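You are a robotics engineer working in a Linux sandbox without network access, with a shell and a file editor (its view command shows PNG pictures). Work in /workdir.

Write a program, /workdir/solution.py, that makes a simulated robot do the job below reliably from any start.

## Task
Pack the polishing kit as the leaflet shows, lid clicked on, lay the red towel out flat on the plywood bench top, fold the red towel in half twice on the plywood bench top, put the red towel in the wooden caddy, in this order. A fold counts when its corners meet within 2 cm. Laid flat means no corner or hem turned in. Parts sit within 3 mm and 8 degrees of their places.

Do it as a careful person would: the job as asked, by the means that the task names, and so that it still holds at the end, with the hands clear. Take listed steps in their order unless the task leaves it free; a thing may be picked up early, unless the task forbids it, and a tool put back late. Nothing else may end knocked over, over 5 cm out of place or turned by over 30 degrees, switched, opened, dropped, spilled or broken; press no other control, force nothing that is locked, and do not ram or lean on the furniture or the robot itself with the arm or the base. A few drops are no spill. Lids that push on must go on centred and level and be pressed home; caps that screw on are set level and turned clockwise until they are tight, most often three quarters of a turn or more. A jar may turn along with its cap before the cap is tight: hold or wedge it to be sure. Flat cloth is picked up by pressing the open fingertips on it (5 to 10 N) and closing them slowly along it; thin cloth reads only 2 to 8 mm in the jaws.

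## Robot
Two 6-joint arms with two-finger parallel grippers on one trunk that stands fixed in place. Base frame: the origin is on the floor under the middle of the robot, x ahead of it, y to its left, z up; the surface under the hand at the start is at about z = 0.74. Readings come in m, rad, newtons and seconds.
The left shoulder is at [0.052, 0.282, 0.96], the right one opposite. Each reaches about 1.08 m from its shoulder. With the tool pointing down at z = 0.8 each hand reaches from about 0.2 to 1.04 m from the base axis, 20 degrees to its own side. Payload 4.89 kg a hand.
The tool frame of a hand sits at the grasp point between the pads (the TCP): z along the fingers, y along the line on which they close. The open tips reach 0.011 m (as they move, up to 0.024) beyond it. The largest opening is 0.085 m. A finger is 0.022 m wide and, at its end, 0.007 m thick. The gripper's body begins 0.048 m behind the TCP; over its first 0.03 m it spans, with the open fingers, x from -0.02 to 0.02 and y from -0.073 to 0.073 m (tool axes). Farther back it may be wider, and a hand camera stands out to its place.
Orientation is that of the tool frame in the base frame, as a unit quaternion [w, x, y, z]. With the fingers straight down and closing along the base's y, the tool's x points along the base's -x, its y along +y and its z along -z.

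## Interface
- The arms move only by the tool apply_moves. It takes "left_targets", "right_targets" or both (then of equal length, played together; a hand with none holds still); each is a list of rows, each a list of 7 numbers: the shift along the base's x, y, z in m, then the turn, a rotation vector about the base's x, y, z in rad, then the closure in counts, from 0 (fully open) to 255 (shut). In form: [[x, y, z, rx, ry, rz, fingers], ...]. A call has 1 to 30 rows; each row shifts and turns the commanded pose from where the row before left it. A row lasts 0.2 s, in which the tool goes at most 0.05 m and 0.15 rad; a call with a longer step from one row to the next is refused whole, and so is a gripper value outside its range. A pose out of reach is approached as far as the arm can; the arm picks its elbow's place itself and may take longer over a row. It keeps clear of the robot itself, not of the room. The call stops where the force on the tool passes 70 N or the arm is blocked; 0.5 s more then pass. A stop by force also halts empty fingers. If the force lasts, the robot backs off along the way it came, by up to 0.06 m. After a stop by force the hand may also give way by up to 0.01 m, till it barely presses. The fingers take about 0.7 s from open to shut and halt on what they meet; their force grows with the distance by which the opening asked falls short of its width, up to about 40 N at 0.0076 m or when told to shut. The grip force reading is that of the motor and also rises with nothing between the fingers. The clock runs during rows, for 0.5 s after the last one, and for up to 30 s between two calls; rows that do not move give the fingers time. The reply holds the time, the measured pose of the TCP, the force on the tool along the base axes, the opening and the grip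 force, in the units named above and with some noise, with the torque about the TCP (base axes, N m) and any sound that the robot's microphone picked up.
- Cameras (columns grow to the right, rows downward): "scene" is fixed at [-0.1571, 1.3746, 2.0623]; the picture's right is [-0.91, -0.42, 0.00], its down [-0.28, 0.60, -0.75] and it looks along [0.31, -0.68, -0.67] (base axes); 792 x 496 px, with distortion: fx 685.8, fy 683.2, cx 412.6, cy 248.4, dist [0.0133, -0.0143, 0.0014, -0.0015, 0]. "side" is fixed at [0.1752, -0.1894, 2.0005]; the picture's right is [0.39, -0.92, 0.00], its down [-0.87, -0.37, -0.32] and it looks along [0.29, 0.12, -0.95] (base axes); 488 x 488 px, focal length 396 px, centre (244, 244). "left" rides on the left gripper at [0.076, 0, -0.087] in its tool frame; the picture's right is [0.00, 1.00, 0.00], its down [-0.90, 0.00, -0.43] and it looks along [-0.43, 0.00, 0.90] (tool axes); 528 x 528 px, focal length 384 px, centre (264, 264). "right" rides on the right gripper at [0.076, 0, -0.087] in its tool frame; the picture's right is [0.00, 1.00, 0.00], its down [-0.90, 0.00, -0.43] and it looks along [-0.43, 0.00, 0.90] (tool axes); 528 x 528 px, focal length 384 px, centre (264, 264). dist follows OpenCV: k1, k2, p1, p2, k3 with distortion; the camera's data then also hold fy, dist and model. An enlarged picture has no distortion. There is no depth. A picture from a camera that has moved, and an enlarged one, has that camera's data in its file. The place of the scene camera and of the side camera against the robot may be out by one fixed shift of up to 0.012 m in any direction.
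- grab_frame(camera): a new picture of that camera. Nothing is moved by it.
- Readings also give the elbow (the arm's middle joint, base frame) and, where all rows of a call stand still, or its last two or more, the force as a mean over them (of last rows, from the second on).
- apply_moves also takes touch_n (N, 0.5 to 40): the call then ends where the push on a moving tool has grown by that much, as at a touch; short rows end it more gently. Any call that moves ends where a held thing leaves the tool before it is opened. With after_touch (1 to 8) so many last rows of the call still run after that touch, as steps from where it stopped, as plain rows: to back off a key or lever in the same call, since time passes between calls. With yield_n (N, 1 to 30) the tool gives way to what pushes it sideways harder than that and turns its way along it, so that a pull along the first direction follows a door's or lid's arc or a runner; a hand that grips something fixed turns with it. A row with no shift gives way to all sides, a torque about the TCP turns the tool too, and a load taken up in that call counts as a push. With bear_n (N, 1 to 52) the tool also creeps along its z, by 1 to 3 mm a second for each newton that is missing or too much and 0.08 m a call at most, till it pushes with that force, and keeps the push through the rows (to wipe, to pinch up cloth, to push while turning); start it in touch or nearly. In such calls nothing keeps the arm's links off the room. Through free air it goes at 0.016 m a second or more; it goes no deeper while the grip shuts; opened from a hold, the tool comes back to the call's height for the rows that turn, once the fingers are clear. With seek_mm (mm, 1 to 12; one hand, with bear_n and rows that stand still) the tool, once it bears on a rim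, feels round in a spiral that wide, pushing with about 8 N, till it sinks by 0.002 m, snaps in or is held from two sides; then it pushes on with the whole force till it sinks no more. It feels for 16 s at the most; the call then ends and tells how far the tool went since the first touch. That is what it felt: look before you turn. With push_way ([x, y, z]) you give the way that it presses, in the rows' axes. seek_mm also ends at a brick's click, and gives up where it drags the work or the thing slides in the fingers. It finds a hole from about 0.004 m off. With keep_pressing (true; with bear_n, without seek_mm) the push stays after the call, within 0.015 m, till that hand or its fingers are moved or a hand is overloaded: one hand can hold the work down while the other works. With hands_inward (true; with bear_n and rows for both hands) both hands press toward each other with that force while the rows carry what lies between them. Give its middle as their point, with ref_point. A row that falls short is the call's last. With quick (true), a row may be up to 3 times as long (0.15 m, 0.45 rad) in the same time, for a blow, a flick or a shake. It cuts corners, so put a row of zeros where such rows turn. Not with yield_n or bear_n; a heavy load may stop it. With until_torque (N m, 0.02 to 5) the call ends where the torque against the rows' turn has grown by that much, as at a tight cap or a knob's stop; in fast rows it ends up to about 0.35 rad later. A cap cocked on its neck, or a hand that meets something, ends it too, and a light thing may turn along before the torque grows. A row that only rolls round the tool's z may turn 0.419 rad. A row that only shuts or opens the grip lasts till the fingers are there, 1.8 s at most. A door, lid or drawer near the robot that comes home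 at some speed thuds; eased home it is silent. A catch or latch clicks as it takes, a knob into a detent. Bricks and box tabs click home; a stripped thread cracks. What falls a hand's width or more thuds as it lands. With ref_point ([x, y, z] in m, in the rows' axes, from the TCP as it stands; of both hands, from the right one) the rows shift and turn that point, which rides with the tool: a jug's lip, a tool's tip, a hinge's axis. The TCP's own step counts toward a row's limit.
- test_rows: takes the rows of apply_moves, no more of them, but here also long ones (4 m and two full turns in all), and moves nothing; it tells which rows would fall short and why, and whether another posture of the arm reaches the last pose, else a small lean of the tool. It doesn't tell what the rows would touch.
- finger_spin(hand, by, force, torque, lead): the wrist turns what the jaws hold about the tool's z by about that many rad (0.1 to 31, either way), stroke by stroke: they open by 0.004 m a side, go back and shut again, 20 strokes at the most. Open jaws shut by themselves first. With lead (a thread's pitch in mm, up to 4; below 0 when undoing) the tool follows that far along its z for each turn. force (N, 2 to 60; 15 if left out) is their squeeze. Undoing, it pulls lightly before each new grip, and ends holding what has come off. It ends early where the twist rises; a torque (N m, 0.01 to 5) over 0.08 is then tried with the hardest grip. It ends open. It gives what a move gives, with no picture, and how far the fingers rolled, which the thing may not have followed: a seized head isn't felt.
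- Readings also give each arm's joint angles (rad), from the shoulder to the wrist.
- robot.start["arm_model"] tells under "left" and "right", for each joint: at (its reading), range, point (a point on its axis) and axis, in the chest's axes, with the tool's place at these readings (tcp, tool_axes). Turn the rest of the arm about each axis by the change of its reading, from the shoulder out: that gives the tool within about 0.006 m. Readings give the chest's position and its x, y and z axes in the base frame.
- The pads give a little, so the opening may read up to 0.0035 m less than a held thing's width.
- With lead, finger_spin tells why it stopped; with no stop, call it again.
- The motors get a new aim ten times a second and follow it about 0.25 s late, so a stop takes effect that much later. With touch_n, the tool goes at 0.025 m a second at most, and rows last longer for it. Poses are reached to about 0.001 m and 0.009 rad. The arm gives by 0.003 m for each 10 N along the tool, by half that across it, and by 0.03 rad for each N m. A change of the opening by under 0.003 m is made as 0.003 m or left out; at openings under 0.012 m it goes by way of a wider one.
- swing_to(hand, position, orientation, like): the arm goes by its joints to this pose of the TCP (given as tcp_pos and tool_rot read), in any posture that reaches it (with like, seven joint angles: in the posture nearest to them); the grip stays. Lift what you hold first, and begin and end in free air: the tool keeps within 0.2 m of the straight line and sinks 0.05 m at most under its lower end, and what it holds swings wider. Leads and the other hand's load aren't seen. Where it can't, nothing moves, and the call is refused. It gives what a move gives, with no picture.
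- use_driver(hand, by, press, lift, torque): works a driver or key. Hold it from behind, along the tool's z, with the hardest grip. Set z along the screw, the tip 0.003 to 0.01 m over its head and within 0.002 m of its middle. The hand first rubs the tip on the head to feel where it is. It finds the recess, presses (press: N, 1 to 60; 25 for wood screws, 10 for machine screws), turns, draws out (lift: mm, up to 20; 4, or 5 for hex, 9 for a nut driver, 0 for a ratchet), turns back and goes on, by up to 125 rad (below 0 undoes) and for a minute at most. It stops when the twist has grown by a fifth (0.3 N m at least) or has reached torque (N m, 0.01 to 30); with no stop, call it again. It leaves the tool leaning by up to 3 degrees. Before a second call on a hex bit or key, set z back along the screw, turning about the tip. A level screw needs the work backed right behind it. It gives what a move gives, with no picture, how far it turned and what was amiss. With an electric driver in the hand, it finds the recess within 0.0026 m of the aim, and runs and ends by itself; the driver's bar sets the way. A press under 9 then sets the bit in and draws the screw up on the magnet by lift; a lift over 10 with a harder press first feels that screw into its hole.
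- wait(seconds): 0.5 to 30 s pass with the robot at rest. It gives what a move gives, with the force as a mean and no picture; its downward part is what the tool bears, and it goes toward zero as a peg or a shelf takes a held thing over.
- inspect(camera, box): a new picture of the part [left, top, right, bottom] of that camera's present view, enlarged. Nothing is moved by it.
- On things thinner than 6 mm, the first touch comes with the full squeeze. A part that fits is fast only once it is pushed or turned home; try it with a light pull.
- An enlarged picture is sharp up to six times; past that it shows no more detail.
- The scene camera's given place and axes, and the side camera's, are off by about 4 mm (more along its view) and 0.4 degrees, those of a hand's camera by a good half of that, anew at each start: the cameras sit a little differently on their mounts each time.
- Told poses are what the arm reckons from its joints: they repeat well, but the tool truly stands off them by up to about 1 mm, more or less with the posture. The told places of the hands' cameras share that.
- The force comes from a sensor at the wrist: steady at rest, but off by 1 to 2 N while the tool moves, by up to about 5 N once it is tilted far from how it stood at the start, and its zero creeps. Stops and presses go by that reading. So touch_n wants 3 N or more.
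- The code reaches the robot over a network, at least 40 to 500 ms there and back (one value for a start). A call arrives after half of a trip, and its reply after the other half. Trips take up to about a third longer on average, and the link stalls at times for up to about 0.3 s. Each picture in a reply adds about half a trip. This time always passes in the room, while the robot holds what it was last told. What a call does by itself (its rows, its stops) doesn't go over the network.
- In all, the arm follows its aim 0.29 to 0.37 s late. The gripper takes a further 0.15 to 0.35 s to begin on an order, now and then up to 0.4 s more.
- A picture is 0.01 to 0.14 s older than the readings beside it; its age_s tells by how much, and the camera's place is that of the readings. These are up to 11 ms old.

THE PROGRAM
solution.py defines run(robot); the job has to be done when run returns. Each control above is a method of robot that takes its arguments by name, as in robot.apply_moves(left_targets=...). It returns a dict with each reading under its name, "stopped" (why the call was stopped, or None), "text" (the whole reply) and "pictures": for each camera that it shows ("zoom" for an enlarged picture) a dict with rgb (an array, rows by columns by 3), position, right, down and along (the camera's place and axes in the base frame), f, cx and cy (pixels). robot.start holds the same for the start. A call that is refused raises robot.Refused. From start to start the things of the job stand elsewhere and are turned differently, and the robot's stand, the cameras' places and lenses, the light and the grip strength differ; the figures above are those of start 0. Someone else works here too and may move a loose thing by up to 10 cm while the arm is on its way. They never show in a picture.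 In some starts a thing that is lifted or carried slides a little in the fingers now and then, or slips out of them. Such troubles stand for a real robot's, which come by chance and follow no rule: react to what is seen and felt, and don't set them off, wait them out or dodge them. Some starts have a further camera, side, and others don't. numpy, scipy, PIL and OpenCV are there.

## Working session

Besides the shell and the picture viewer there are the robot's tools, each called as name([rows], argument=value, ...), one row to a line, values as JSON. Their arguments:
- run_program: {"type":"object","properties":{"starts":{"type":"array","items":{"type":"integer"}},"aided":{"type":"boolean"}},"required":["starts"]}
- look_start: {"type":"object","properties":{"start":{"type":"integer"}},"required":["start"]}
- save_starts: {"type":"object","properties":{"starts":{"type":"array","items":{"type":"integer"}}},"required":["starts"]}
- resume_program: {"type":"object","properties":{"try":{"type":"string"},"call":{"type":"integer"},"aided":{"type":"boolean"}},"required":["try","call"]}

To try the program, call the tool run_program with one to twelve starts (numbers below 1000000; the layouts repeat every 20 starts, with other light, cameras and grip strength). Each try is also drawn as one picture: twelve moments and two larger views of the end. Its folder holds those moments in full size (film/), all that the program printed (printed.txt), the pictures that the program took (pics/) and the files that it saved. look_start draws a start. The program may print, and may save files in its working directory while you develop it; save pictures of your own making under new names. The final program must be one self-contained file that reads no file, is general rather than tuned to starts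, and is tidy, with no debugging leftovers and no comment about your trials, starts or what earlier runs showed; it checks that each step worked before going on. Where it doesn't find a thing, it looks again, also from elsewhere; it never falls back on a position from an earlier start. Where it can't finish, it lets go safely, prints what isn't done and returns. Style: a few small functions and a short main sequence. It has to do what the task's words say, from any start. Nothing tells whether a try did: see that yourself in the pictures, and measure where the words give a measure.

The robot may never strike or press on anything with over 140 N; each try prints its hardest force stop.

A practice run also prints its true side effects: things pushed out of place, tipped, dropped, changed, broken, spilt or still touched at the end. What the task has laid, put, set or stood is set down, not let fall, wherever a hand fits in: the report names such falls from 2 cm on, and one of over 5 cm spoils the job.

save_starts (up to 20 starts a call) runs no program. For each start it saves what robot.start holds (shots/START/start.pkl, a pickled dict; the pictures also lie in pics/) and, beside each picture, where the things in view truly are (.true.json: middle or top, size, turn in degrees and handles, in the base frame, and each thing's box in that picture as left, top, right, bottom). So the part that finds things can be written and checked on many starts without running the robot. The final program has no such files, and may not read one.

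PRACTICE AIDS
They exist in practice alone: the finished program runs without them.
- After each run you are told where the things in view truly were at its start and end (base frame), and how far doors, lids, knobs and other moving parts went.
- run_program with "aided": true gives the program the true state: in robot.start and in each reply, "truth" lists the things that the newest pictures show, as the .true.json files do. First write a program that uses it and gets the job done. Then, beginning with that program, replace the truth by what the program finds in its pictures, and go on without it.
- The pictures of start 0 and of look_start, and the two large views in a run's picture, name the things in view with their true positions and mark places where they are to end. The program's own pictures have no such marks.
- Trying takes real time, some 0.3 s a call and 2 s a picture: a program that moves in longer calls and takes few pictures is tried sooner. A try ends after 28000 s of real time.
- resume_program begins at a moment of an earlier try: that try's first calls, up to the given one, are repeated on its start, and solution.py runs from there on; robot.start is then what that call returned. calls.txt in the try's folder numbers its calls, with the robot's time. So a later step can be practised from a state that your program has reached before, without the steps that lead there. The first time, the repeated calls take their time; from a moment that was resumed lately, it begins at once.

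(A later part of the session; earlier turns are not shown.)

```bash
cd /workdir; cat src/d_towel.py; cat devlib.py; cat exp.py; cat dev.sh
```

```text
# ---------------------------------------------------------------- seeing the towel

TOWEL = 0.326
DIAGONAL = TOWEL * np.sqrt(2)
PINCH = 0.045


def outline_in(view, height=0.002):
    """The outline of the towel as this picture shows it, in points a millimetre apart, or None."""
    cell, corner = 0.001, np.array([0.2, -0.8])
    mask = np.uint8(view.chart(view.shares["towel"], corner, (1000, 1500), cell, height) > 0.5)
    contours = [contour for contour in cv2.findContours(mask, cv2.RETR_EXTERNAL, cv2.CHAIN_APPROX_NONE)[0]
                if cv2.contourArea(contour) > 5000]
    return corner + cell * max(contours, key=cv2.contourArea)[:, 0, ::-1] if contours else None


def area_of(outline):
    return cv2.contourArea(np.float32(outline))


def box_of(outline):
    """The smallest rectangle round the outline: its middle and its half sides, the longer one first."""
    corners = cv2.boxPoints(cv2.minAreaRect(np.float32(outline))).astype(float)
    return corners.mean(axis=0), *sorted(np.diff(corners[:3], axis=0) / 2, key=np.linalg.norm, reverse=True)


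def look_down(job, xy, span, yaw=0.0):
    """Bring the left camera over this point, high enough to take in a span; the right hand stands back."""
    offset = LENS + max(0.35, 1.35 * span) * np.array([-0.22, 0, 0.975])
    options = [(posed(at(xy), offset, (yaw, lean, 0)), 0.03 * abs(lean - 0.2)) for lean in LEANS]
    job.arms.travel({LEFT: job.room.best_pose(LEFT, options, OPEN)[0], RIGHT: PARKED[RIGHT]}, 0.15, width=OPEN, rest=2)
    return job.look(LEFT)


def see_towel(job, near, span=DIAGONAL):
    """The whole outline of the towel, which is first looked for near this point."""
    for y in (0.2, 0.0, 0.35, 0.2):
        view = look_down(job, near, span)
        outline = outline_in(view)
        if outline is not None and in_sight(view, np.c_[outline, [BENCH] * len(outline)]).all():
            return outline
        near, span = (job.room.front + 0.2, y) if outline is None else box_of(outline)[0], DIAGONAL
    raise Trouble("cannot see the whole towel")


@dataclass
class Tip:
    """A point of the outline, the way from it into the cloth, and the angle of the outline there."""
    point: np.ndarray
    inward: np.ndarray
    angle: float

    @classmethod
    def at(cls, outline, index):
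        rays = np.roll(outline, -index, axis=0) - outline[index]
        beyond = np.flatnonzero(np.linalg.norm(rays, axis=1) > 0.045)
        first, second = unit(rays[beyond[0]]), unit(rays[beyond[-1]])
        return cls(outline[index], unit(first + second + 1e-9), np.arccos(np.clip(first @ second, -1, 1)))

    def inset(self, depth):
        return self.point + depth * self.inward


def tips_of(outline):
    """The ends of the outline's longest chord, and the points farthest to either side of it."""
    hull = cv2.convexHull(np.float32(outline), returnPoints=False)[:, 0]
    spans = np.linalg.norm(outline[hull, None] - outline[hull], axis=2)
    ends = hull[list(np.unravel_index(spans.argmax(), spans.shape))]
    aside = outline @ across(outline[ends[1]] - outline[ends[0]])
    return [[Tip.at(outline, index) for index in pair] for pair in (ends, (aside.argmin(), aside.argmax()))]


# ---------------------------------------------------------------- handling the towel

def share_out(points):
    """Which hand takes which of two points."""
    return dict(zip(HANDS, sorted(points, key=lambda point: -point[1] - 0.3 * point[0])))


def tip_pose(point, angles):
    """The pose that has the lower edge of the shut fingertips at this point."""
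    return posed(point + 0.011 * abs(np.sin(angles[1])) * UP, (0, 0, tip_reach(0.0)), angles)


def gap_between(left, right):
    """The room between the two hands and wrists at these poses."""
    first, second = [np.r_[hand_balls(pose, PINCH), arm_balls(hand, pose)[1]] for hand, pose in zip(HANDS, (left, right))]
    return (np.linalg.norm(first[:, None, :3] - second[:, :3], axis=2) - first[:, None, 3] - second[:, 3]).min()


def rate_routes(room, routes, turns=(-np.pi, 0, np.pi)):
    """Poses for routes of (fingertip point, yaw), each hand turned and leaning as suits it best; and their worth."""
    options = []
    for hand, route in routes.items():
        plans = [[tip_pose(point, (yaw + turn, lean, 0)) for point, yaw in route] for turn, lean in product(turns, LEANS)]
        rated = [(min(0.02, *(room.clearance(hand, pose, 0.03) for pose in poses)) - 0.015 * abs(poses[0][4])
                  - 0.002 * abs(poses[0][3]), poses) for poses in plans if max(abs(pose[3]) for pose in poses) < 2.2]
        options.append(sorted(rated, key=lambda option: -option[0])[:20] or [(-1, plans[0])])

    def worth(choice):
        gaps = map(gap_between, *(poses for _, poses in choice)) if len(choice) == 2 else [1]
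        return sum(rating for rating, _ in choice) + min(0.05, *gaps)

    best = max(product(*options), key=worth)
    return {hand: poses for hand, (_, poses) in zip(routes, best)}, worth(best) - 0.05


def plan_routes(room, *choices, **options):
    """The best plan for any of these sets of routes."""
    plan, worth = max((rate_routes(room, routes, **options) for routes in choices), key=lambda rated: rated[1])
    if worth < -0.005: note("plan", float(worth))
    return plan


def jaw_yaw(closing):
    """The yaw, within a quarter turn of zero, at which the jaws close along this direction."""
    return bearing(closing) % np.pi - np.pi / 2


def press_on(job, poses, width, force):
    """Set the fingertips on the cloth at these poses, coming from just above."""
    arms = job.arms
    near = {hand: shifted(pose, 0.006 * UP) for hand, pose in poses.items()}
    arms.move({hand: [pose] for hand, pose in near.items()}, step=0.02, width=width)
    if max(np.linalg.norm(arms.pose(hand)[:3] - pose[:3]) for hand, pose in near.items()) > 0.005:
        note("short", *[arms.pose(hand)[:3] - pose[:3] for hand, pose in near.items()])
        raise Trouble("a hand does not get to its place on the towel")
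    arms.jaws(list(poses), width, rows=6, bear_n=force, push_way=[0, 0, -1])


def hover(job, plan, width):
    """Bring the hands over the first poses of the plan."""
    job.arms.travel({hand: shifted(poses[0], 0.06 * UP) for hand, poses in plan.items()}, 0.15, width=width, rest=1)


def pinch(job, plan, width, force=7):
    """Gather the cloth between the fingertips at the first poses of the plan; an empty hand opens wider."""
    arms, empty = job.arms, list(plan)
    hover(job, plan, width)
    for wider in (0, 0.008, 0.016, 0.004):
        press_on(job, {hand: plan[hand][0] for hand in empty}, min(OPEN, width + wider), force)
        arms.jaws(empty, 0.0, rows=round((width + wider) / 0.005), bear_n=force, push_way=[0, 0, -1])
        if force > 7: note("pinch", wider, *[(h[0], arms.width(h), round(arms.pose(h)[2] - plan[h][0][2], 4)) for h in empty])
        empty = [hand for hand in empty if arms.width(hand) < 0.0006]
        if not empty:
            return
        arms.raise_by(empty, 0.02, step=0.02)
        arms.jaws(empty, width, rows=3)
    raise Trouble("the towel does not come between the fingers")


def follow(job, plan, first, last=None, **options):
    """Lead the hands through a stretch of the plan."""
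    job.arms.move({hand: poses[first:last] for hand, poses in plan.items()}, **options)
    miss = max(np.linalg.norm(job.arms.pose(hand)[:3] - poses[:last][-1][:3]) for hand, poses in plan.items())
    if miss > 0.008 or job.arms.now["stopped"]:
        note("miss", miss, job.arms.now["stopped"])


def release(job, hands, width):
    """Open the fingers and lift them off the cloth."""
    job.arms.jaws(hands, width, rows=4)
    job.arms.move({hand: [shifted(job.arms.pose(hand), height * UP) for height in (0.01, 0.02, 0.05)] for hand in hands}, step=0.02)


def tent(job, ends, height=0.14):
    """Lift the towel by two opposite corners, so that the other two fall out, and set it down again."""
    spots = share_out([tip.inset(0.035) for tip in ends])
    yaw = jaw_yaw(across(spots[LEFT] - spots[RIGHT]))
    plan = plan_routes(job.room, {hand: [(at(spot, z), yaw) for z in (0, height, 0.005)] for hand, spot in spots.items()})
    pinch(job, plan, 0.04)
    follow(job, plan, 1, 2, step=0.02)
    follow(job, plan, 2, step=0.02)
    release(job, HANDS, 0.04)


def smooth(job, tips, middle, way, force=4):
    """Draw two opposite corners apart under the fingertips."""
    spots = share_out([tip.inset(0.03) for tip in tips])
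    way = way * np.sign(way @ (spots[LEFT] - spots[RIGHT]))
    routes = {hand: [(at(spot), 0), (at(middle + SIDE[hand] * way * (DIAGONAL / 2 - 0.03)), 0)] for hand, spot in spots.items()}
    plan = plan_routes(job.room, routes, turns=np.arange(-1.6, 1.7, 0.4))
    hover(job, plan, 0.0)
    press_on(job, {hand: poses[0] for hand, poses in plan.items()}, 0.0, force)
    job.arms.move({hand: [np.r_[poses[1][:2], job.arms.pose(hand)[2:]]] for hand, poses in plan.items()},
                  step=0.01, bear_n=force, push_way=[0, 0, -1])
    job.arms.raise_by(HANDS, 0.05, step=0.02)


def lay_route(spot, closing, length, end, way, floor=0.0, run=0.08):
    """From a pinch up until the cloth hangs free, then forward along `way` and down to the end.

    The hem is first brushed backward over a nearly level run, so that it cannot tuck under.
    """
    yaw = jaw_yaw(closing)
    turned = yaw + (bearing(way) - bearing(closing) + np.pi / 2) % np.pi - np.pi / 2
    start = end - (run + 1.05 * (length - 0.04)) * way
    hanging = [(at(start + share * run * way, floor + length + over), turned)
               for share, over in [(-0.25, 0.025), (0.25, -0.002), (0.62, -0.012), (1, -0.035)]]
    return [(at(spot), yaw), (at(spot, 0.6 * length), yaw), *hanging, (at(end, floor + 0.006), turned)]


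def hang_and_lay(job, choices, width, force):
    plan = plan_routes(job.room, *choices)
    pinch(job, plan, width, force)
    moved(job, width)
    follow(job, plan, 1, -4, step=0.02, rest=4)
    if width > 0.045: snap(job)
    follow(job, plan, -4, step=0.012)


def calibrate_left(job, middle):
    """Look at the flat towel with the left hand turned several ways, to learn how that camera really sits."""
    views = [look_down(job, middle, DIAGONAL, yaw) for yaw in (-1.7, 1.2, 0)]
    middles = [at(box_of(outline_in(view))[0], 0.002) for view in views]
    job.mounts[LEFT] = calibrate([(view, view.pixel(point), point[2]) for view, point in zip(views, middles)])


def spread(job):
    """Open the towel out and smooth it until it lies as a full square; give its outline."""
    outline = see_towel(job, (job.room.front + 0.21, 0.2))
    for _ in range(10):
        ends, sides = tips_of(outline)
        chord, middle = ends[1].point - ends[0].point, (ends[0].point + ends[1].point) / 2
        sharp = max(tip.angle for tip in sides) < 1.85
        if sharp and area_of(outline) > 0.945 * TOWEL ** 2:
            return outline
        if sharp:
            smooth(job, sides, middle, unit(across(chord)))
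        elif np.linalg.norm(chord) > DIAGONAL - 0.025:
            tent(job, ends)
        else:
            smooth(job, ends, middle, unit(chord))
        outline = see_towel(job, middle)
    raise Trouble("the towel does not lie flat")


import pickle
np.set_printoptions(precision=4, suppress=True, linewidth=150, legacy='1.25')
def thing(truth,name,key='centre'):
    truth=truth['things'] if isinstance(truth,dict) else truth
    return next((t for t in truth if t['name']==name and key in t),None)
def fmt(a):
    if isinstance(a,Part): return a.name
    if isinstance(a,np.ndarray): return str((a*1000).round(1) if np.abs(a).max()<0.2 else a.round(2))
    if isinstance(a,float): return f'{a:.3f}'
    return str(a)
class Spy:
    n=0
    def __init__(s,r): s.r=r; s.start=r.start; s.Refused=r.Refused
    def __getattr__(s,k):
        def f(**a):
            Spy.n+=1; o=getattr(s.r,k)(**a); Spy.last=o
            snd=[l for l in o['text'].split('\n') if any(w in l.lower() for w in ('sound','hear','click','thud'))]
            if snd or (o['stopped'] and 'touch_n' not in a): note('!',k,o['stopped'],[x[:120] for x in snd])
            return o
        return f
def note(*a): print(f'#{Spy.n}',*map(fmt,a))
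TRUE={'wax tin':'wax tin','tin lid':'tin lid','brush':'round waxing brush','phial':'phial of polish','wax stick':'carnauba stick'}
def inhand(job,view,grip):
    pose=job.arms.pose(RIGHT); foot,axis=grip.place(pose); back=attitude(pose[3:]).inv()
    sc,f=fit_part(view,grip.part,foot,axis,reach=30)
    t=thing(Spy.last['truth'],TRUE[grip.part.name]) if 'truth' in Spy.last else None
    if np.linalg.norm(f-foot)>0.003 or (t and np.linalg.norm(np.array(t["centre"])-foot-axis*grip.part.height/2)>0.002): note("inhand",grip.part,float(sc),back.apply(f-foot),*( ('true',back.apply(np.array(t['centre'])-foot-axis*grip.part.height/2),np.diff(t['foot_top_z'])) if t else ()))
def snap(job,size=0.45):
    c=job.robot.start['pictures'].get('scene')
    if c is None: c=getattr(job,'scene',None) or job.robot.grab_frame(camera='scene')['pictures']['scene']; job.scene=c
    p=(job.arms.pose(RIGHT)[:3]*0.7+job.arms.pose(LEFT)[:3]*0.3) if job.arms.pose(RIGHT)[1]>-0.15 else job.arms.pose(RIGHT)[:3]
    p[2]=0.83; d=p-c['position']; z=d@c['along']; u=c['cx']+c['f']*(d@c['right'])/z; v=c['cy']+c['f']*(d@c['down'])/z; h=size/z*c['f']/2
    job.robot.inspect(camera='scene',box=[int(max(u-h,0)),int(max(v-h,0)),int(min(u+h,792)),int(min(v+h,496))])
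    t=thing(Spy.last['truth'],'red towel') if 'truth' in Spy.last else None
    if t: print('      hang',(1000*(np.array(t['own_corners'])-[*job.arms.pose(RIGHT)[:2],0.74])).round().astype(int).tolist())
def tw(tag,outline=None):
    t=thing(Spy.last['truth'],'red towel') if 'truth' in Spy.last else None
    if not t: return note('TW',tag,'no truth')
    c=np.array(t['own_corners']); D=lambda i,j:int(1000*np.linalg.norm(c[i,:2]-c[j,:2]))
    extra=''
    if outline is not None:
        m,a,b=box_of(outline); extra='box %d x %d fill %.3f area %.3f'%(2000*np.linalg.norm(a),2000*np.linalg.norm(b),area_of(outline)/4/np.linalg.norm(a)/np.linalg.norm(b),area_of(outline)/TOWEL**2)
    note('TW',tag,'open',t['lies_open'],'top',int(1000*(t['top_z']-0.74)),'01,12,23,30,02,13:',D(0,1),D(1,2),D(2,3),D(3,0),D(0,2),D(1,3),extra)
    if max(D(0,2),D(1,3))<300: print('      ',(1000*(c-[*c[0,:2],0.74])).round().astype(int).tolist())
    return c[:,:2]
def prepare(robot):
    job=Job(Spy(robot)); job.packed=list(KIT) if robot.start['time']>1 else []
    job.arms.travel({LEFT: PARKED[LEFT], RIGHT: (0.48, -0.3, 1.2, 0, 0, 0)}, rest=1,width=OPEN)
    find_edges(job.look(), job.room); survey(job)
    return job
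def quick(robot):
    job=Job(Spy(robot)); job.packed=list(KIT)
    tr=job.robot.grab_frame(camera='scene')['truth']; T=lambda n,k='centre':thing(tr,n,k)
    job.scene=Spy.last['pictures']['scene']
    room=job.room; b=T('plywood bench top','top'); room.front=b['top'][0]-0.34; room.wall=b['top'][1]-0.595; room.leaflet=room.front+0.45
    c=T('wooden caddy'); room.caddy=np.array([*c['centre'][:2],np.radians(c['yaw'])])
    for p in KIT:
        t=T(TRUE[p.name])
        if t: room.places[p]=(np.array([*t['centre'][:2],t['foot_top_z'][0]]),UP)
    return job

def corners(): return np.array(thing(Spy.last['truth'],'red towel')['own_corners'])
def mark(job,A):
    c=corners(); o=np.argsort(c[:,:2]@A); job.ref=(c,A,sorted(o[:2],key=lambda i:c[i,2])+sorted(o[2:],key=lambda i:c[i,2]))
def moved(job,width):
    if width<0.045 or not hasattr(job,'ref'): return
    job.robot.grab_frame(camera='left'); c,A,o=job.ref; d=(corners()-c)[o,:2]*1000
    print('      order',[int(i) for i in o],'along',(d@A).round(),'lat',(d@across(A)).round())
W,F,INSET=0.07,12,0.018
def run(robot):
    job=quick(robot); room=job.room; arms=job.arms
    c=corners()[:,:2]; A=unit(c[0]+c[3]-c[1]-c[2]); B=across(A); m=c.mean(0)+0.08*B
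    mark(job,A); L=0.163-W/2+0.012; half=0.081-INSET
    plan=plan_routes(room,{h:lay_route(m+SIDE[h]*half*B,A,L,m-0.15*A+SIDE[h]*half*B,-A,0.003) for h in HANDS})
    def see(tag):
        job.robot.inspect(camera='right',box=[164,250,364,450]); p=arms.pose(RIGHT)[:3]; d=(corners()-[*p[:2],p[2]-0.024])[[1,2,0,3]]*1000
        print(tag,'w',round(arms.width(RIGHT)*1000,1),'A',(d[:,:2]@A).round(),'B',(d[:,:2]@B).round(),'z',d[:,2].round())
    hover(job,plan,W); press_on(job,{h:p[0] for h,p in plan.items()},W,F); see('on')
    for w in (0.05,0.03,0.015,0):
        arms.jaws(HANDS,w,rows=4,bear_n=F,push_way=[0,0,-1]); see('w')
    for dz in (0.005,0.025,0.05,0.075):
        arms.raise_by(HANDS,dz,step=0.02); see('up')
    job.robot.wait(seconds=5); see('wait')
#!/bin/bash
cd /workdir; cat src/[a-y]_*.py devlib.py ${1:-exp.py} > solution.py; python -m pyflakes solution.py 2>/dev/null; python -c "import ast;ast.parse(open('solution.py').read())"
```

```bash
cd /workdir; cat src/b_vision.py
```

```text
# ---------------------------------------------------------------- seeing

# log(red/green), log(green/blue) and log(green), each less that of the bench top: middle, spread
COLOURS = {
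    "wood": ((0.01, 0.0, -0.15), (0.04, 0.07, 0.40)),
    "pale": ((-0.06, -0.09, 0.10), (0.03, 0.05, 0.25)),
    "tray": ((0.21, 0.0, -0.40), (0.06, 0.09, 0.30)),
    "towel": ((0.60, -0.27, -0.65), (0.20, 0.07, 0.45)),
    "yellow": ((0.04, 0.55, 0.0), (0.08, 0.16, 0.30)),
    "grey": ((-0.15, -0.28, 0.15), (0.05, 0.07, 0.35)),
    "black": ((-0.13, -0.28, -1.15), (0.09, 0.12, 0.45)),
    "red": ((0.52, 0.13, -1.00), (0.12, 0.12, 0.30)),
    "brown": ((0.27, 0.16, -1.10), (0.08, 0.12, 0.25)),
    "green": ((-0.33, 0.04, -0.90), (0.14, 0.09, 0.30)),
}


class View:
    """A picture of a hand camera; `mount` is the camera's shift and turn from its told place."""

    def __init__(self, picture, mount=np.zeros(6)):
        self.picture = picture
        self.remount(mount)
        light = np.log(cv2.GaussianBlur(picture["rgb"].astype(np.float32), (0, 0), 0.7) + 4)
        tint = np.dstack([light[..., 0] - light[..., 1], light[..., 1] - light[..., 2], light[..., 1]])
        wood = (abs(tint[..., 0] - 0.13) < 0.13) & (abs(tint[..., 1] - 0.32) < 0.12) & (tint[..., 2] > 3.9)
        self.tint = tint - (np.median(tint[wood], axis=0) if wood.any() else np.float32([0.13, 0.31, 5.0]))
        odds = {name: (1 + (((self.tint - middle) / spread) ** 2).sum(axis=2) / 8) ** -6
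                for name, (middle, spread) in COLOURS.items()}
        total = sum(odds.values())
        self.shares = {name: (odd / total).astype(np.float32) for name, odd in odds.items()}
        lacquer = cv2.GaussianBlur(self.shares["red"], (0, 0), 8) > 0.15    # its gloss and its shade count too
        self.shares["red"] += lacquer * (self.shares["towel"] + self.shares["brown"])

    def remount(self, mount):
        axes = np.array([self.picture[name] for name in ("right", "down", "along")])
        self.place = self.picture["position"] + mount[:3] @ axes
        self.axes = Rotation.from_rotvec(mount[3:]).as_matrix() @ axes
        self.centre = np.array([self.picture["cx"], self.picture["cy"]]) - 0.5

    def pixel(self, points):
        seen = (points - self.place) @ self.axes.T
        return self.centre + self.picture["f"] * seen[..., :2] / np.maximum(seen[..., 2:], 0.01)

    def point(self, pixel, z):
        """Where the ray of a pixel meets the level z."""
        ray = np.r_[(pixel - self.centre) / self.picture["f"], 1] @ self.axes
        return self.place + ray * (z - self.place[2]) / ray[2]

    def sample(self, image, points):
        where = self.pixel(points).astype(np.float32)
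        return cv2.remap(image, where[..., 0], where[..., 1], cv2.INTER_LINEAR)

    def chart(self, image, corner, size, cell, height=0.0):
        """The image laid out on a level grid, rows along x and columns along y."""
        grid = np.moveaxis(np.indices(size), 0, -1) * cell + corner
        return self.sample(image, np.dstack([grid, np.full(size, BENCH + height)]))


def peak(scores, blur=1.0):
    """The highest score and its (row, column), to a fraction of a cell."""
    scores = np.pad(cv2.GaussianBlur(scores, (0, 0), blur), 1, mode="edge")
    row, column = np.array(np.unravel_index(scores[1:-1, 1:-1].argmax(), np.subtract(scores.shape, 2))) + 1
    lines = scores[row - 1:row + 2, column], scores[row, column - 1:column + 2]
    fine = [(c - a) / (2 * (2 * b - a - c) + 1e-9) for a, b, c in lines]
    return scores[row, column], np.array([row, column]) - 1 + fine


# ---------------------------------------------------------------- the kit

@dataclass(eq=False)
class Part:
    name: str
    profile: list           # (height, radius, colour of the band below), from the foot up
    key: str                # the colour that gives it away
    sure: float             # the match from which on it counts as found
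    grip: float             # height of the fingertips over its foot when it is held
    socket: float           # its socket's place along the caddy

    def __post_init__(self):
        self.radius, self.height = self.profile[0][1], self.profile[-1][0]


TIN = Part("wax tin", [(0, .026, None), (.02, .026, "green"), (.03, .026, None), (.03, .0245, None),
                       (.03, 0, "yellow")], "yellow", 0.55, 0.020, -0.0765)
LID = Part("tin lid", [(0, .028, None), (.01, .028, None), (.01, .0275, None), (.01, 0, "grey")],
           "grey", 0.55, 0.002, -0.0765)
BRUSH = Part("brush", [(0, .017, None), (.002, .016, None), (.017, .016, "red"), (.031, .0135, "red"),
                       (.042, .0155, "red"), (.066, .018, None), (.072, .016, "pale")], "red", 0.35, 0.026, -0.0135)
PHIAL = Part("phial", [(0, .014, None), (.0175, .014, "brown"), (.044, .014, None), (.0495, .014, "brown"),
                       (.058, .0095, "brown"), (.072, .0095, "black")], "black", 0.3, 0.026, 0.0415)
STICK = Part("wax stick", [(0, .011, None), (.05, .011, "yellow")], "yellow", 0.55, 0.026, 0.0895)
KIT = [TIN, LID, BRUSH, PHIAL, STICK]
CHAMFER = 0.00125


def stencils(view, part, foot, axis, sunk):
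    """For each colour of the part, weights that favour it where it would show and not round about."""
    side = unit(np.cross(axis, [0.3, 0.5, 0.01]))
    turns = np.linspace(0, 2 * np.pi, 32)
    circle = np.outer(np.cos(turns), side) + np.outer(np.sin(turns), np.cross(axis, side))
    rings = np.array([view.pixel(foot + max(height, sunk) * axis + radius * circle)
                      for height, radius, _ in part.profile])
    rim = int(np.clip(0.25 * np.ptp(rings[0], axis=0).max(), 2, 12))
    corner = np.floor(rings.min(axis=(0, 1))) - rim
    size = np.minimum(rings.max(axis=(0, 1)) - corner + rim + 1, 600).astype(int)
    drawing = np.zeros(size[::-1], np.uint8)
    colours = [colour or (None if axis[2] > 0.5 else "pale") for _, _, colour in part.profile]
    for band in range(1, len(rings))[::1 if (view.place - foot) @ axis > 0 else -1]:
        hull = cv2.convexHull(np.int32(16 * (rings[band - 1:band + 1] - corner).reshape(-1, 2)))
        cv2.fillConvexPoly(drawing, hull, 1 + colours.index(colours[band]), shift=4)
    shown = {colour: drawing == 1 + colours.index(colour) for colour in colours[1:] if colour}
    area = max(np.sum(list(shown.values())), 0.4 * np.count_nonzero(drawing), 1)
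    return corner, size, {colour: np.float32((2 * mask - (ndimage.distance_transform_edt(~mask) <= rim)) / area)
                          for colour, mask in shown.items()}


def fit_part(view, part, foot, axis=UP, reach=12, rounds=3, sunk=0.0):
    """Shift the part on its level until it matches the picture best: (score up to 1, foot)."""
    for _ in range(rounds):
        corner, size, weights = stencils(view, part, foot, axis, sunk)
        crop = np.c_[np.eye(2), reach - corner]
        score, shift = peak(sum(
            cv2.matchTemplate(cv2.warpAffine(view.shares[colour], crop, tuple(size + 2 * reach)), weight, cv2.TM_CCORR)
            for colour, weight in weights.items()))
        middle = foot + axis * part.height / 2
        foot = foot + view.point(view.pixel(middle) + shift[::-1] - reach, middle[2]) - middle
    return score, foot


def fit_lying(view, part, middle):
    """The best match of the part on its side about this point of its support: (score, foot, axis)."""
    def lying(angle, middle, reach):
        axis = np.r_[heading(angle), 0]
        score, foot = fit_part(view, part, middle - axis * part.height / 2, axis, reach, rounds=1)
        return score, angle, foot + axis * part.height / 2

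    reach = int(0.025 * view.picture["f"] / np.linalg.norm(middle - view.place))
    score, angle, middle = max(lying(angle, middle + part.radius * UP, reach) for angle in np.arange(0, 6.2, 0.39))
    for step in (0.13, 0.04):
        score, angle, middle = max(lying(angle + turn * step, middle, 8) for turn in range(-2, 3))
    axis = np.r_[heading(angle), 0]
    return score, middle - axis * part.height / 2, axis


def spots(view, colour, height):
    """The middles of the patches of a colour, taken to lie at this height."""
    _, _, stats, middles = cv2.connectedComponentsWithStats(np.uint8(view.shares[colour] > 0.5))
    return [view.point(middle, BENCH + height) for middle, stat in zip(middles[1:], stats[1:])
            if 25 < stat[4] < 30000]


def find_caddy(view):
    """The caddy by its brown tray and walls and its dark sockets: (score, [x, y, yaw])."""
    cell, corner = 0.003, np.array([0.2, -0.9])
    brown = view.chart(view.shares["tray"], corner, (320, 380), cell, BLOCK_TOP)
    dark = view.chart(np.clip(-view.tint[..., 2], 0, 0.8), corner, (320, 380), cell, BLOCK_TOP)
    grid = (np.moveaxis(np.indices((141, 141)), 0, -1) - 70) * cell

    def contrast(chart, inside, outside):
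        return cv2.matchTemplate(chart, np.float32(inside / inside.sum() - outside / outside.sum()), cv2.TM_CCORR)

    def match(yaw):
        local = to_caddy(np.array([0, 0, yaw]), grid)
        beyond = (np.abs(local) - CADDY_HALF).max(axis=2)
        block = (local[..., 1] > BLOCK_EDGE) & (beyond < -0.008)
        rims = np.min([np.linalg.norm(local - [part.socket, SOCKET_ROW], axis=2) - part.radius - CHAMFER
                       for part in KIT], axis=0)
        score, where = peak(contrast(brown, (beyond < 0) & ~block, block | (abs(beyond - 0.014) < 0.008))
                            + contrast(dark, abs(rims + 0.004) < 0.004, abs(rims - 0.004) < 0.004))
        return score, (*(corner + (where + 70) * cell), yaw)

    yaw = max(map(match, np.arange(-np.pi, np.pi, 0.08)))[1][2]
    score, caddy = max(map(match, yaw + np.arange(-0.06, 0.061, 0.01)))
    return score, np.array(caddy)


def caddy_stays(view, caddy):
    """Whether the socket block still shows where it was, with brown wood on both sides."""
    along = np.linspace(-0.105, 0.105, 60)
    agreement = []
    for row, height, brown in [(0.06, TRAY_FLOOR, 1), (0.081, BLOCK_TOP, 0), (0.143, BLOCK_TOP, 0),
                               (0.151, CADDY_TOP, 1)]:
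        points = np.c_[from_caddy(caddy, np.c_[along, [row] * 60]), [BENCH + height] * 60]
        shown = (np.abs(view.pixel(points) - [264, 130]) < [255, 125]).all(axis=1)
        share = view.sample(view.shares["tray"] + view.shares["brown"], points[None])[0]
        agreement += list(np.abs(share - brown)[shown] < 0.5)
    return len(agreement) < 20 or np.mean(agreement) > 0.65


def fit_socket(view, part, guess, reach=0.012):
    """The rim of a part's socket near the guess: (share of the rim that shows, middle)."""
    cell, radius = 0.0002, part.radius + CHAMFER
    half, free = int(radius / cell) + 6, int(reach / cell)
    corner = guess - (half + free) * cell
    chart = view.chart(view.tint[..., 2].copy(), corner, (2 * (half + free) + 1,) * 2, cell, BLOCK_TOP)
    slope = np.dstack(np.gradient(cv2.GaussianBlur(chart, (0, 0), 1.2)))
    slope /= np.linalg.norm(slope, axis=2, keepdims=True) + 0.004
    grid = (np.moveaxis(np.indices((2 * half + 1,) * 2), 0, -1) - half) * cell
    span = np.linalg.norm(grid, axis=2, keepdims=True) + 1e-9
    ring = np.exp(-0.5 * ((span - radius) / 0.0003) ** 2)
    score, where = peak(cv2.matchTemplate(slope, np.float32(ring * grid / span / ring.sum()), cv2.TM_CCORR))
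    return score, corner + (where + half) * cell


def find_edges(view, room):
    """Note the bench's near and right edges and the leaflet's foot, as far as they show."""
    cell, corner, size = 0.004, np.array([0.2, -0.9]), (240, 280)
    seen = view.chart(np.ones(view.tint.shape[:2], np.float32), corner, size, cell) > 0.99
    grey = view.chart(view.shares["grey"] + view.shares["black"], corner, size, cell) > 0.5
    top = ndimage.binary_opening(seen & ~grey, iterations=3)
    pieces, _ = ndimage.label(top)
    top = ndimage.binary_fill_holes(pieces == np.bincount(pieces[top]).argmax())
    near, right = top.argmax(axis=0), top.argmax(axis=1)
    room.front = corner[0] + cell * (2 + np.percentile(near[top.any(axis=0)], 40))
    first = int((room.front - corner[0]) / cell)
    room.wall = corner[1] + cell * (2 + np.percentile(right[first + 5:first + 50], 60))
    paper = view.chart(view.shares["grey"], corner, size, cell)[first + 80:first + 135, 100:200] > 0.5
    rows = np.flatnonzero(paper.mean(axis=1) > 0.25)
    room.leaflet = corner[0] + cell * (first + 80 + (rows[0] if len(rows) else 35))


def calibrate(sightings):
    """The camera mounting that brings together the sightings (view, pixel, z) of one point."""
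    def errors(guess):
        misses = [guess[:6] / [0.0025, 0.0025, 0.003, 0.004, 0.004, 0.004]]
        for view, pixel, z in sightings:
            view.remount(guess[:6])
            point = view.point(pixel, z)
            misses.append((point[:2] - guess[6:]) / (0.003 * np.linalg.norm(point - view.place)))
        return np.concatenate(misses)

    view, pixel, z = sightings[-1]
    return least_squares(errors, np.r_[np.zeros(6), view.point(pixel, z)[:2]], x_scale=0.001).x[:6]
```

```bash
cd /workdir; cat src/c_kit.py
```

```text
# ---------------------------------------------------------------- finding the kit

class Job:
    """The robot and all that it has found out."""

    def __init__(self, robot):
        self.robot, self.arms, self.room = robot, Arms(robot), Room()
        self.mounts = {hand: np.zeros(6) for hand in HANDS}
        self.packed = []
        self.grip = None

    def look(self, hand=RIGHT):
        return View(self.robot.grab_frame(camera=hand)["pictures"][hand], self.mounts[hand])

    def look_from(self, pose):
        self.arms.travel({RIGHT: pose}, 0.125, rest=2, width=OPEN)
        return self.look()


def in_sight(view, points):
    """Whether the points lie within the picture and clear of the open fingers."""
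    column, row = view.pixel(points).T
    return (abs(column - 264) < 250) & (10 < row) & (row < np.where(abs(column - 264) < 100, 450, 310))


def find_part(view, room, part):
    """The part's foot and axis as this picture shows them, or None."""
    fits = []
    for spot in spots(view, part.key, 0.6 * part.height):
        if in_sight(view, spot) and room.front < spot[0] < room.leaflet + 0.03 and spot[1] > room.wall:
            on_tin = part is LID and TIN in room.places and np.linalg.norm((spot - room.places[TIN][0])[:2]) < 0.03
            ground = at(spot, SOCKET_FLOOR + 0.026 if on_tin else room.level(spot))
            score, foot = fit_part(view, part, ground, reach=25)
            fits.append((score + 0.05, foot, UP))
            if part is not LID and 0.1 < score < 0.8:
                fits.append(fit_lying(view, part, ground))
    if part is STICK and TIN in room.places:
        fits = [fit for fit in fits if np.linalg.norm(fit[1] + fit[2] * 0.025 - room.places[TIN][0] - 0.025 * UP) > 0.03]
    fits = [fit for fit in fits if fit[1][0] < room.leaflet - 0.012]
    score, *place = max(fits, key=lambda fit: fit[0], default=(0,))
    return place if score > part.sure else None


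def notice_parts(job, view):
    """Note where this picture shows the loose parts; give those that it shows."""
    seen = []
    for part in KIT[len(job.packed):]:
        if place := find_part(view, job.room, part):
            job.room.places[part] = place
            seen.append(part)
    return seen


def survey(job):
    """Look over the bench from several places until the caddy and all loose parts are found."""
    room, views = job.room, []
    room.caddy, room.places, room.towel = None, {}, []
    for ahead, y, z, yaw in [(0.15, -0.3, 1.2, 0), (0.1, 0, 1.17, 0), (0.22, -0.18, 1.15, 0.7),
                             (0.04, -0.35, 1.15, 0), (0.1, 0.08, 1.08, 0.6)]:
        views.append(job.look_from((room.front + ahead, y, z, yaw, -0.05, 0)))
        if room.caddy is None and (found := find_caddy(views[-1]))[0] > 0.6:
            room.caddy = found[1]
            room.places.update({part: (seat_of(room, part), UP) for part in job.packed})
        notice_parts(job, views[-1])
        cloth = views[-1].chart(views[-1].shares["towel"], (0, -1), (60, 90), 0.02)
        room.towel += list(0.02 * np.argwhere(cloth > 0.9) - (0, 1))
        if room.caddy is not None and len(room.places) == len(KIT):
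            return views
    missing = ["caddy"] if room.caddy is None else [part.name for part in KIT if part not in room.places]
    raise Trouble("cannot see the " + " and the ".join(missing))


def calibrate_camera(job):
    """Look at the tin with the hand turned several ways, to learn how the camera really sits."""
    views, (foot, _) = survey(job), job.room.places[TIN]
    for yaw in (-1.6, 1.6, 0):
        options = [(posed(foot, (0.02, 0, 0.14), (turn, lean, 0)), 0.03 * abs(lean) + 0.004 * abs(turn - yaw))
                   for turn, lean in product(YAWS, LEANS)]
        views.append(job.look_from(job.room.best_pose(RIGHT, options, OPEN)[0]))
    fits = [(view, *fit_part(view, TIN, foot)) for view in views]
    tops = [(view, place + TIN.height * UP) for view, score, place in fits if score > 0.7]
    if min(score for _, score, _ in fits[-3:]) < 0.7 or np.ptp([top for _, top in tops], axis=0).max() > 0.015:
        raise Trouble("the tin did not stay in one place")
    job.mounts[RIGHT] = calibrate([(view, view.pixel(top), top[2]) for view, top in tops])


# ---------------------------------------------------------------- handling the kit

YAWS = np.arange(-2.2, 2.21, 0.2)
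LEANS = np.arange(-0.6, 0.61, 0.1)


@dataclass
class Grip:
    """A part in the right hand: its foot and its axis in the tool frame."""
    part: Part
    foot: np.ndarray
    axis: np.ndarray

    @classmethod
    def at(cls, part, place, pose):
        back = attitude(pose[3:]).inv()
        return cls(part, back.apply(place[0] - pose[:3]), back.apply(place[1].copy()))

    def place(self, pose):
        turn = attitude(pose[3:])
        return pose[:3] + turn.apply(self.foot), turn.apply(self.axis)

    def upright(self, foot, yaw):
        """The pose that stands the part on this point."""
        return posed(foot, self.foot, (yaw, np.arctan2(self.axis[0], -self.axis[2]), 0))


def grasp_pose(part, place, angles):
    """The pose that has the fingertips on both sides of the part."""
    foot, axis = place
    corner = 0.011 * abs(np.sin(angles[1]))
    if axis[2] > 0.5:
        tips = foot + (part.grip + corner) * UP
    else:
        tips = foot + axis * (0.5 * part.height - 0.002) + (0.003 + corner - part.radius) * UP
    return posed(tips, (0, 0, tip_reach(2 * part.radius)), angles)


def seat_of(room, part):
    """Where the part's foot is to end."""
    return at(from_caddy(room.caddy, [part.socket, SOCKET_ROW]), SOCKET_FLOOR + 0.022 * (part is LID))


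def plan_seating(room, part):
    """Angles of the hand for taking the standing part and for seating it, with one lean for both."""
    plans = []
    for lean in LEANS:
        (take, first), (put, second) = [
            room.best_pose(RIGHT, [(grasp_pose(part, place, (yaw, lean, 0)), 0.002 * abs(yaw)) for yaw in YAWS],
                           2 * part.radius + spare, ignore)
            for place, spare, ignore in [(room.places[part], 0.016, [part]),
                                         ((seat_of(room, part), UP), 0.008, [part, TIN, "caddy"])]]
        plans.append((min(first, second) + 0.2 * (first + second) - 0.025 * abs(lean), take[3:], put[3:]))
    return max(plans, key=lambda plan: plan[0])[1:]


def sight_seat(job, part, angles):
    """Look at the part's socket, or at the tin for the lid, from close by."""
    seat = seat_of(job.room, part)
    view = job.look_from(shifted(grasp_pose(part, (seat, UP), angles), 0.09 * UP))
    if part is LID:
        score, middle = fit_part(view, TIN, at(seat, SOCKET_FLOOR), reach=20, sunk=BLOCK_TOP - SOCKET_FLOOR)
    else:
        score, middle = fit_socket(view, part, seat[:2])
    if score < 0.55:
        raise Trouble(f"the place for the {part.name} is not where it was")
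    job.room.caddy[:2] += middle[:2] - seat[:2]


def take(job, part, angles):
    """Come down on the part in stages, looking at it each time, and grip it."""
    arms, room, width = job.arms, job.room, 2 * part.radius + 0.016
    for over in (0.1, 0.06):
        before = room.places[part]
        pose = shifted(grasp_pose(part, before, angles), over * UP)
        if part not in notice_parts(job, job.look_from(pose)):
            raise Trouble(f"the {part.name} is not where it was")
        if np.abs(np.subtract(room.places[part], before) / [[0.012], [0.4]]).max() > 1:
            raise Trouble(f"the {part.name} has moved")
    pose = grasp_pose(part, room.places[part], angles)
    arms.go(RIGHT, shifted(pose, 0.06 * UP), width=width, rest=2)
    if not (arms.go(RIGHT, pose, step=0.01, touch_n=4) and arms.settle(RIGHT, pose)):
        raise Trouble(f"the way down to the {part.name} is blocked")
    score, foot = fit_part(job.look(), part, *room.places[part], reach=25)
    if score < 0.6 * part.sure or np.linalg.norm(foot - room.places[part][0]) > 0.005:
        raise Trouble(f"the {part.name} is not between the fingers")
    arms.jaws([RIGHT], 2 * part.radius - 0.003, rows=3)
    arms.jaws([RIGHT], 2 * part.radius - 0.016, rows=3)
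    if abs(arms.width(RIGHT) - 2 * part.radius + 0.002) > 0.006:
        raise Trouble(f"the {part.name} is not in the hand")
    job.grip = Grip.at(part, room.places.pop(part), pose)
    job.grip.foot[1] = 0


def lift_needed(room, grip, pose):
    """How far the pose must rise for hand and part to clear what is under and beside them."""
    (foot, axis), radius = grip.place(pose), grip.part.radius
    ends = np.array([foot, foot + axis * grip.part.height]) + radius * abs(axis[2]) * UP
    balls = np.r_[hand_balls(pose, 2 * radius), np.c_[ends, [radius] * 2]]
    lifts = [np.where(aside < balls[:, 3] + 0.012, balls[:, 3] + 0.008 - above, -1)
             for aside, above in room.obstacles(balls)]
    return max(np.max(lifts), BENCH + room.level(foot) + 0.004 - (balls[-2:, 2] - radius).min(),
               BENCH + 0.003 - (balls[:-2, 2] - balls[:-2, 3]).min())


def carry(job, goal):
    """Bring the held part over the goal, slowly and no higher than the things on the way need."""
    room, grip, start, routes = job.room, job.grip, job.arms.pose(RIGHT), []
    way = goal - start
    count = 3 + int(max(np.linalg.norm(way[:2]) / 0.015, np.abs(way[3:]).sum() / 0.12))
    share = np.linspace(0, 1, count)
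    for bulge, skew in [(0, 1), *product((-0.16, -0.1, -0.05, 0.05, 0.1, 0.16), (0.6, 1.6))]:
        poses = start + np.outer(share, way)
        poses[:, :2] += np.outer(bulge * np.sin(np.pi * share ** skew), across(heading(bearing(way))))
        heights = poses[:, 2] + [lift_needed(room, grip, pose) for pose in poses]
        heights[-1] = max(heights[-1], goal[2])
        steps = np.abs(np.subtract.outer(range(count), range(count)))
        poses[:, 2] = (heights - 0.012 * np.maximum(steps - 1, 0)).max(axis=1)
        feet = np.array([grip.place(pose)[0] for pose in poses])
        tight = min(min(room.clearance(RIGHT, pose, 2 * grip.part.radius) for pose in poses[1:-1:2]),
                    feet[1:, 0].min() - room.front - 0.03, 0)
        length = np.linalg.norm(np.diff(poses[:, :2], axis=0), axis=1).sum()
        routes.append((length * (np.mean(feet[:, 2]) - BENCH + 0.03) - tight, poses))
    if not job.arms.go(RIGHT, *min(routes, key=lambda route: route[0])[1], goal, step=0.024, rest=1):
        raise Trouble(f"the {grip.part.name} slipped out")


def lower(job, pose, force):
    """Come straight down until something bears; give how far over the pose that was."""
    job.arms.go(RIGHT, shifted(pose, -0.007 * UP), step=0.002, touch_n=force)
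    return job.arms.pose(RIGHT)[2] - pose[2]


def let_go(job):
    """Open the right hand a little and lift it clear."""
    arms, job.grip = job.arms, None
    arms.jaws([RIGHT], min(OPEN, arms.width(RIGHT) + 0.012), rows=3)
    for _ in range(2):
        if arms.raise_by([RIGHT], max(0, BENCH + 0.125 - arms.pose(RIGHT)[2]), step=0.02):
            break


def free_spot(room, near):
    """A clear place on the bench, in easy reach and not far from this point."""
    points = np.array([at(xy) for xy in product(np.arange(room.front + 0.12, min(room.leaflet - 0.15, 0.76), 0.02),
                                                np.arange(room.wall + 0.25, 0.05, 0.02))])
    gaps = [aside for aside, _ in room.obstacles(points, ["caddy"])]
    gaps.append((np.abs(to_caddy(room.caddy, points[:, :2])) - CADDY_HALF).max(axis=1))
    gaps += [np.linalg.norm(points[:, :2] - point, axis=1) + 0.03 for point in room.towel]
    return points[np.argmax(np.minimum(np.min(gaps, axis=0), 0.09) - 0.1 * np.linalg.norm(points - near, axis=1))]


def set_aside(job, standing=True):
    """Put the held part down at a clear place, on its foot or on its side as it is."""
    grip, pose = job.grip, job.arms.pose(RIGHT)
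    spot, middle = free_spot(job.room, pose[:3]), grip.foot + grip.axis * grip.part.height / 2
    if standing:
        options = [(grip.upright(spot, yaw), 0.002 * abs(yaw - pose[3])) for yaw in YAWS]
    else:
        options = [(posed(spot + grip.part.radius * UP, middle, (yaw, pose[4], 0)), 0.002 * abs(abs(yaw) - 1))
                   for yaw in YAWS]
    goal, _ = job.room.best_pose(RIGHT, options, 2 * grip.part.radius + 0.012)
    carry(job, shifted(goal, 0.008 * UP))
    note("aside", lower(job, goal, 5), goal)
    let_go(job)
    job.room.caddy = None


def stand_up(job, part):
    """Stand a fallen part on its foot, or else lay it where there is room to do that."""
    room, place, width = job.room, job.room.places[part], 2 * part.radius + 0.016
    yaws = [yaw for yaw in bearing(place[1]) + np.pi * np.arange(-1, 2) if abs(yaw) < 2.3]
    options = [(grasp_pose(part, place, (yaw, 1.07 if heading(yaw) @ place[1][:2] > 0 else -0.5, 0)), 0) for yaw in yaws]
    pose, worth = room.best_pose(RIGHT, options, width, [part])
    if worth < 0.004:
        options = [(grasp_pose(part, place, (yaw, lean, 0)), 0.02 * abs(lean)) for yaw, lean in product(yaws, LEANS)]
        pose, _ = room.best_pose(RIGHT, options, width, [part])
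    note("stand", part, place[0], place[1], worth, pose)
    take(job, part, pose[3:])
    set_aside(job, standing=worth >= 0.004)


def seat_part(job, yaw):
    """Carry the held part to its seat and set it in."""
    arms, grip, part = job.arms, job.grip, job.grip.part
    home = grip.upright(seat_of(job.room, part), yaw)
    above = shifted(home, (0.017 if part is LID else 0.023) * UP)
    carry(job, above)
    view, (foot, axis) = job.look(), grip.place(arms.pose(RIGHT))
    inhand(job, view, grip)
    if not caddy_stays(view, job.room.caddy):
        raise Trouble("the caddy has moved")
    if np.linalg.norm(fit_part(view, part, foot, axis, reach=40)[1] - foot) > 0.005:
        raise Trouble(f"the {part.name} has slid in the fingers")
    arms.settle(RIGHT, above)
    short = lower(job, home, 12)
    note("down", part, short)
    if short > 0.004:
        arms.jaws([RIGHT], arms.asked[RIGHT], rows=2, bear_n=12, seek_mm=4, push_way=[0, 0, -1])
        note("seek", part, arms.pose(RIGHT)[:3] - home[:3])
        if arms.pose(RIGHT)[2] - home[2] > 0.008:
            raise Trouble(f"the {part.name} does not go in")
        job.room.caddy[:2] += 0.5 * (arms.pose(RIGHT) - home)[:2]
    let_go(job)


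def press_home(job, part, angles):
    """Feel with the fingertips whether the part sits at its depth; the lid is pressed until it clicks."""
    arms, width = job.arms, 0.026 if part in (TIN, LID) else 0.0
    pose = posed(seat_of(job.room, part) + part.height * UP, (0, 0, tip_reach(width)), angles)
    pose[2] += 0.011 * abs(np.sin(angles[1]))
    arms.travel({RIGHT: shifted(pose, 0.025 * UP)}, 0.125, width=width, rest=2)
    proud = lower(job, pose, 5)
    note("top", part, proud)
    for force in (35, 48):
        if part is LID and -0.005 < proud < 0.006 and (force == 35 or not arms.clicked):
            arms.jaws([RIGHT], width, rows=8, bear_n=force, push_way=[0, 0, -1])
    arms.raise_by([RIGHT], 0.006, step=0.003)
    let_go(job)
    return -0.005 < proud < 0.006 and (part is not LID or arms.clicked)


def pack(job, part):
    """One try at getting the part into its place, or at least to where it can be taken."""
    room, (foot, axis) = job.room, job.room.places[part]
    if axis[2] < 0.5:
        return stand_up(job, part)
    taking, putting = plan_seating(room, part)
    if room.level(foot) < BLOCK_TOP:
        sight_seat(job, part, putting)
        job.arms.clicked = False
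        take(job, part, taking)
        seat_part(job, putting[0])
        if not press_home(job, part, putting):
            raise Trouble(f"the {part.name} does not sit in its place")
    elif np.linalg.norm((foot - seat_of(room, part))[:2]) > 0.012 or not press_home(job, part, putting):
        take(job, part, taking)
        return set_aside(job)
    room.places[part] = (seat_of(room, part), UP)
    job.packed.append(part)


def put_away(job):
    """After a mishap, set down whatever is still held; all must then be looked for afresh."""
    try:
        if job.grip and job.arms.width(RIGHT) > 2 * job.grip.part.radius - 0.008:
            set_aside(job)
    except Trouble as trouble:
        print("Also:", trouble)
    let_go(job)
    job.room.caddy = None


def pack_kit(job):
    job.arms.move({LEFT: [PARKED[LEFT]], RIGHT: [(0.48, -0.3, 1.2, 0, 0, 0)]}, rest=1)
    find_edges(job.look(), job.room)
    for _ in range(20):
        try:
            if not job.mounts[RIGHT].any():
                calibrate_camera(job)
            if job.room.caddy is None:
                survey(job)
            pack(job, KIT[len(job.packed)])
        except Trouble as trouble:
            print("Trying again:", trouble)
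            put_away(job)
        if len(job.packed) == len(KIT):
            return
    raise Trouble(f"the {KIT[len(job.packed)].name} is not in its place")
```

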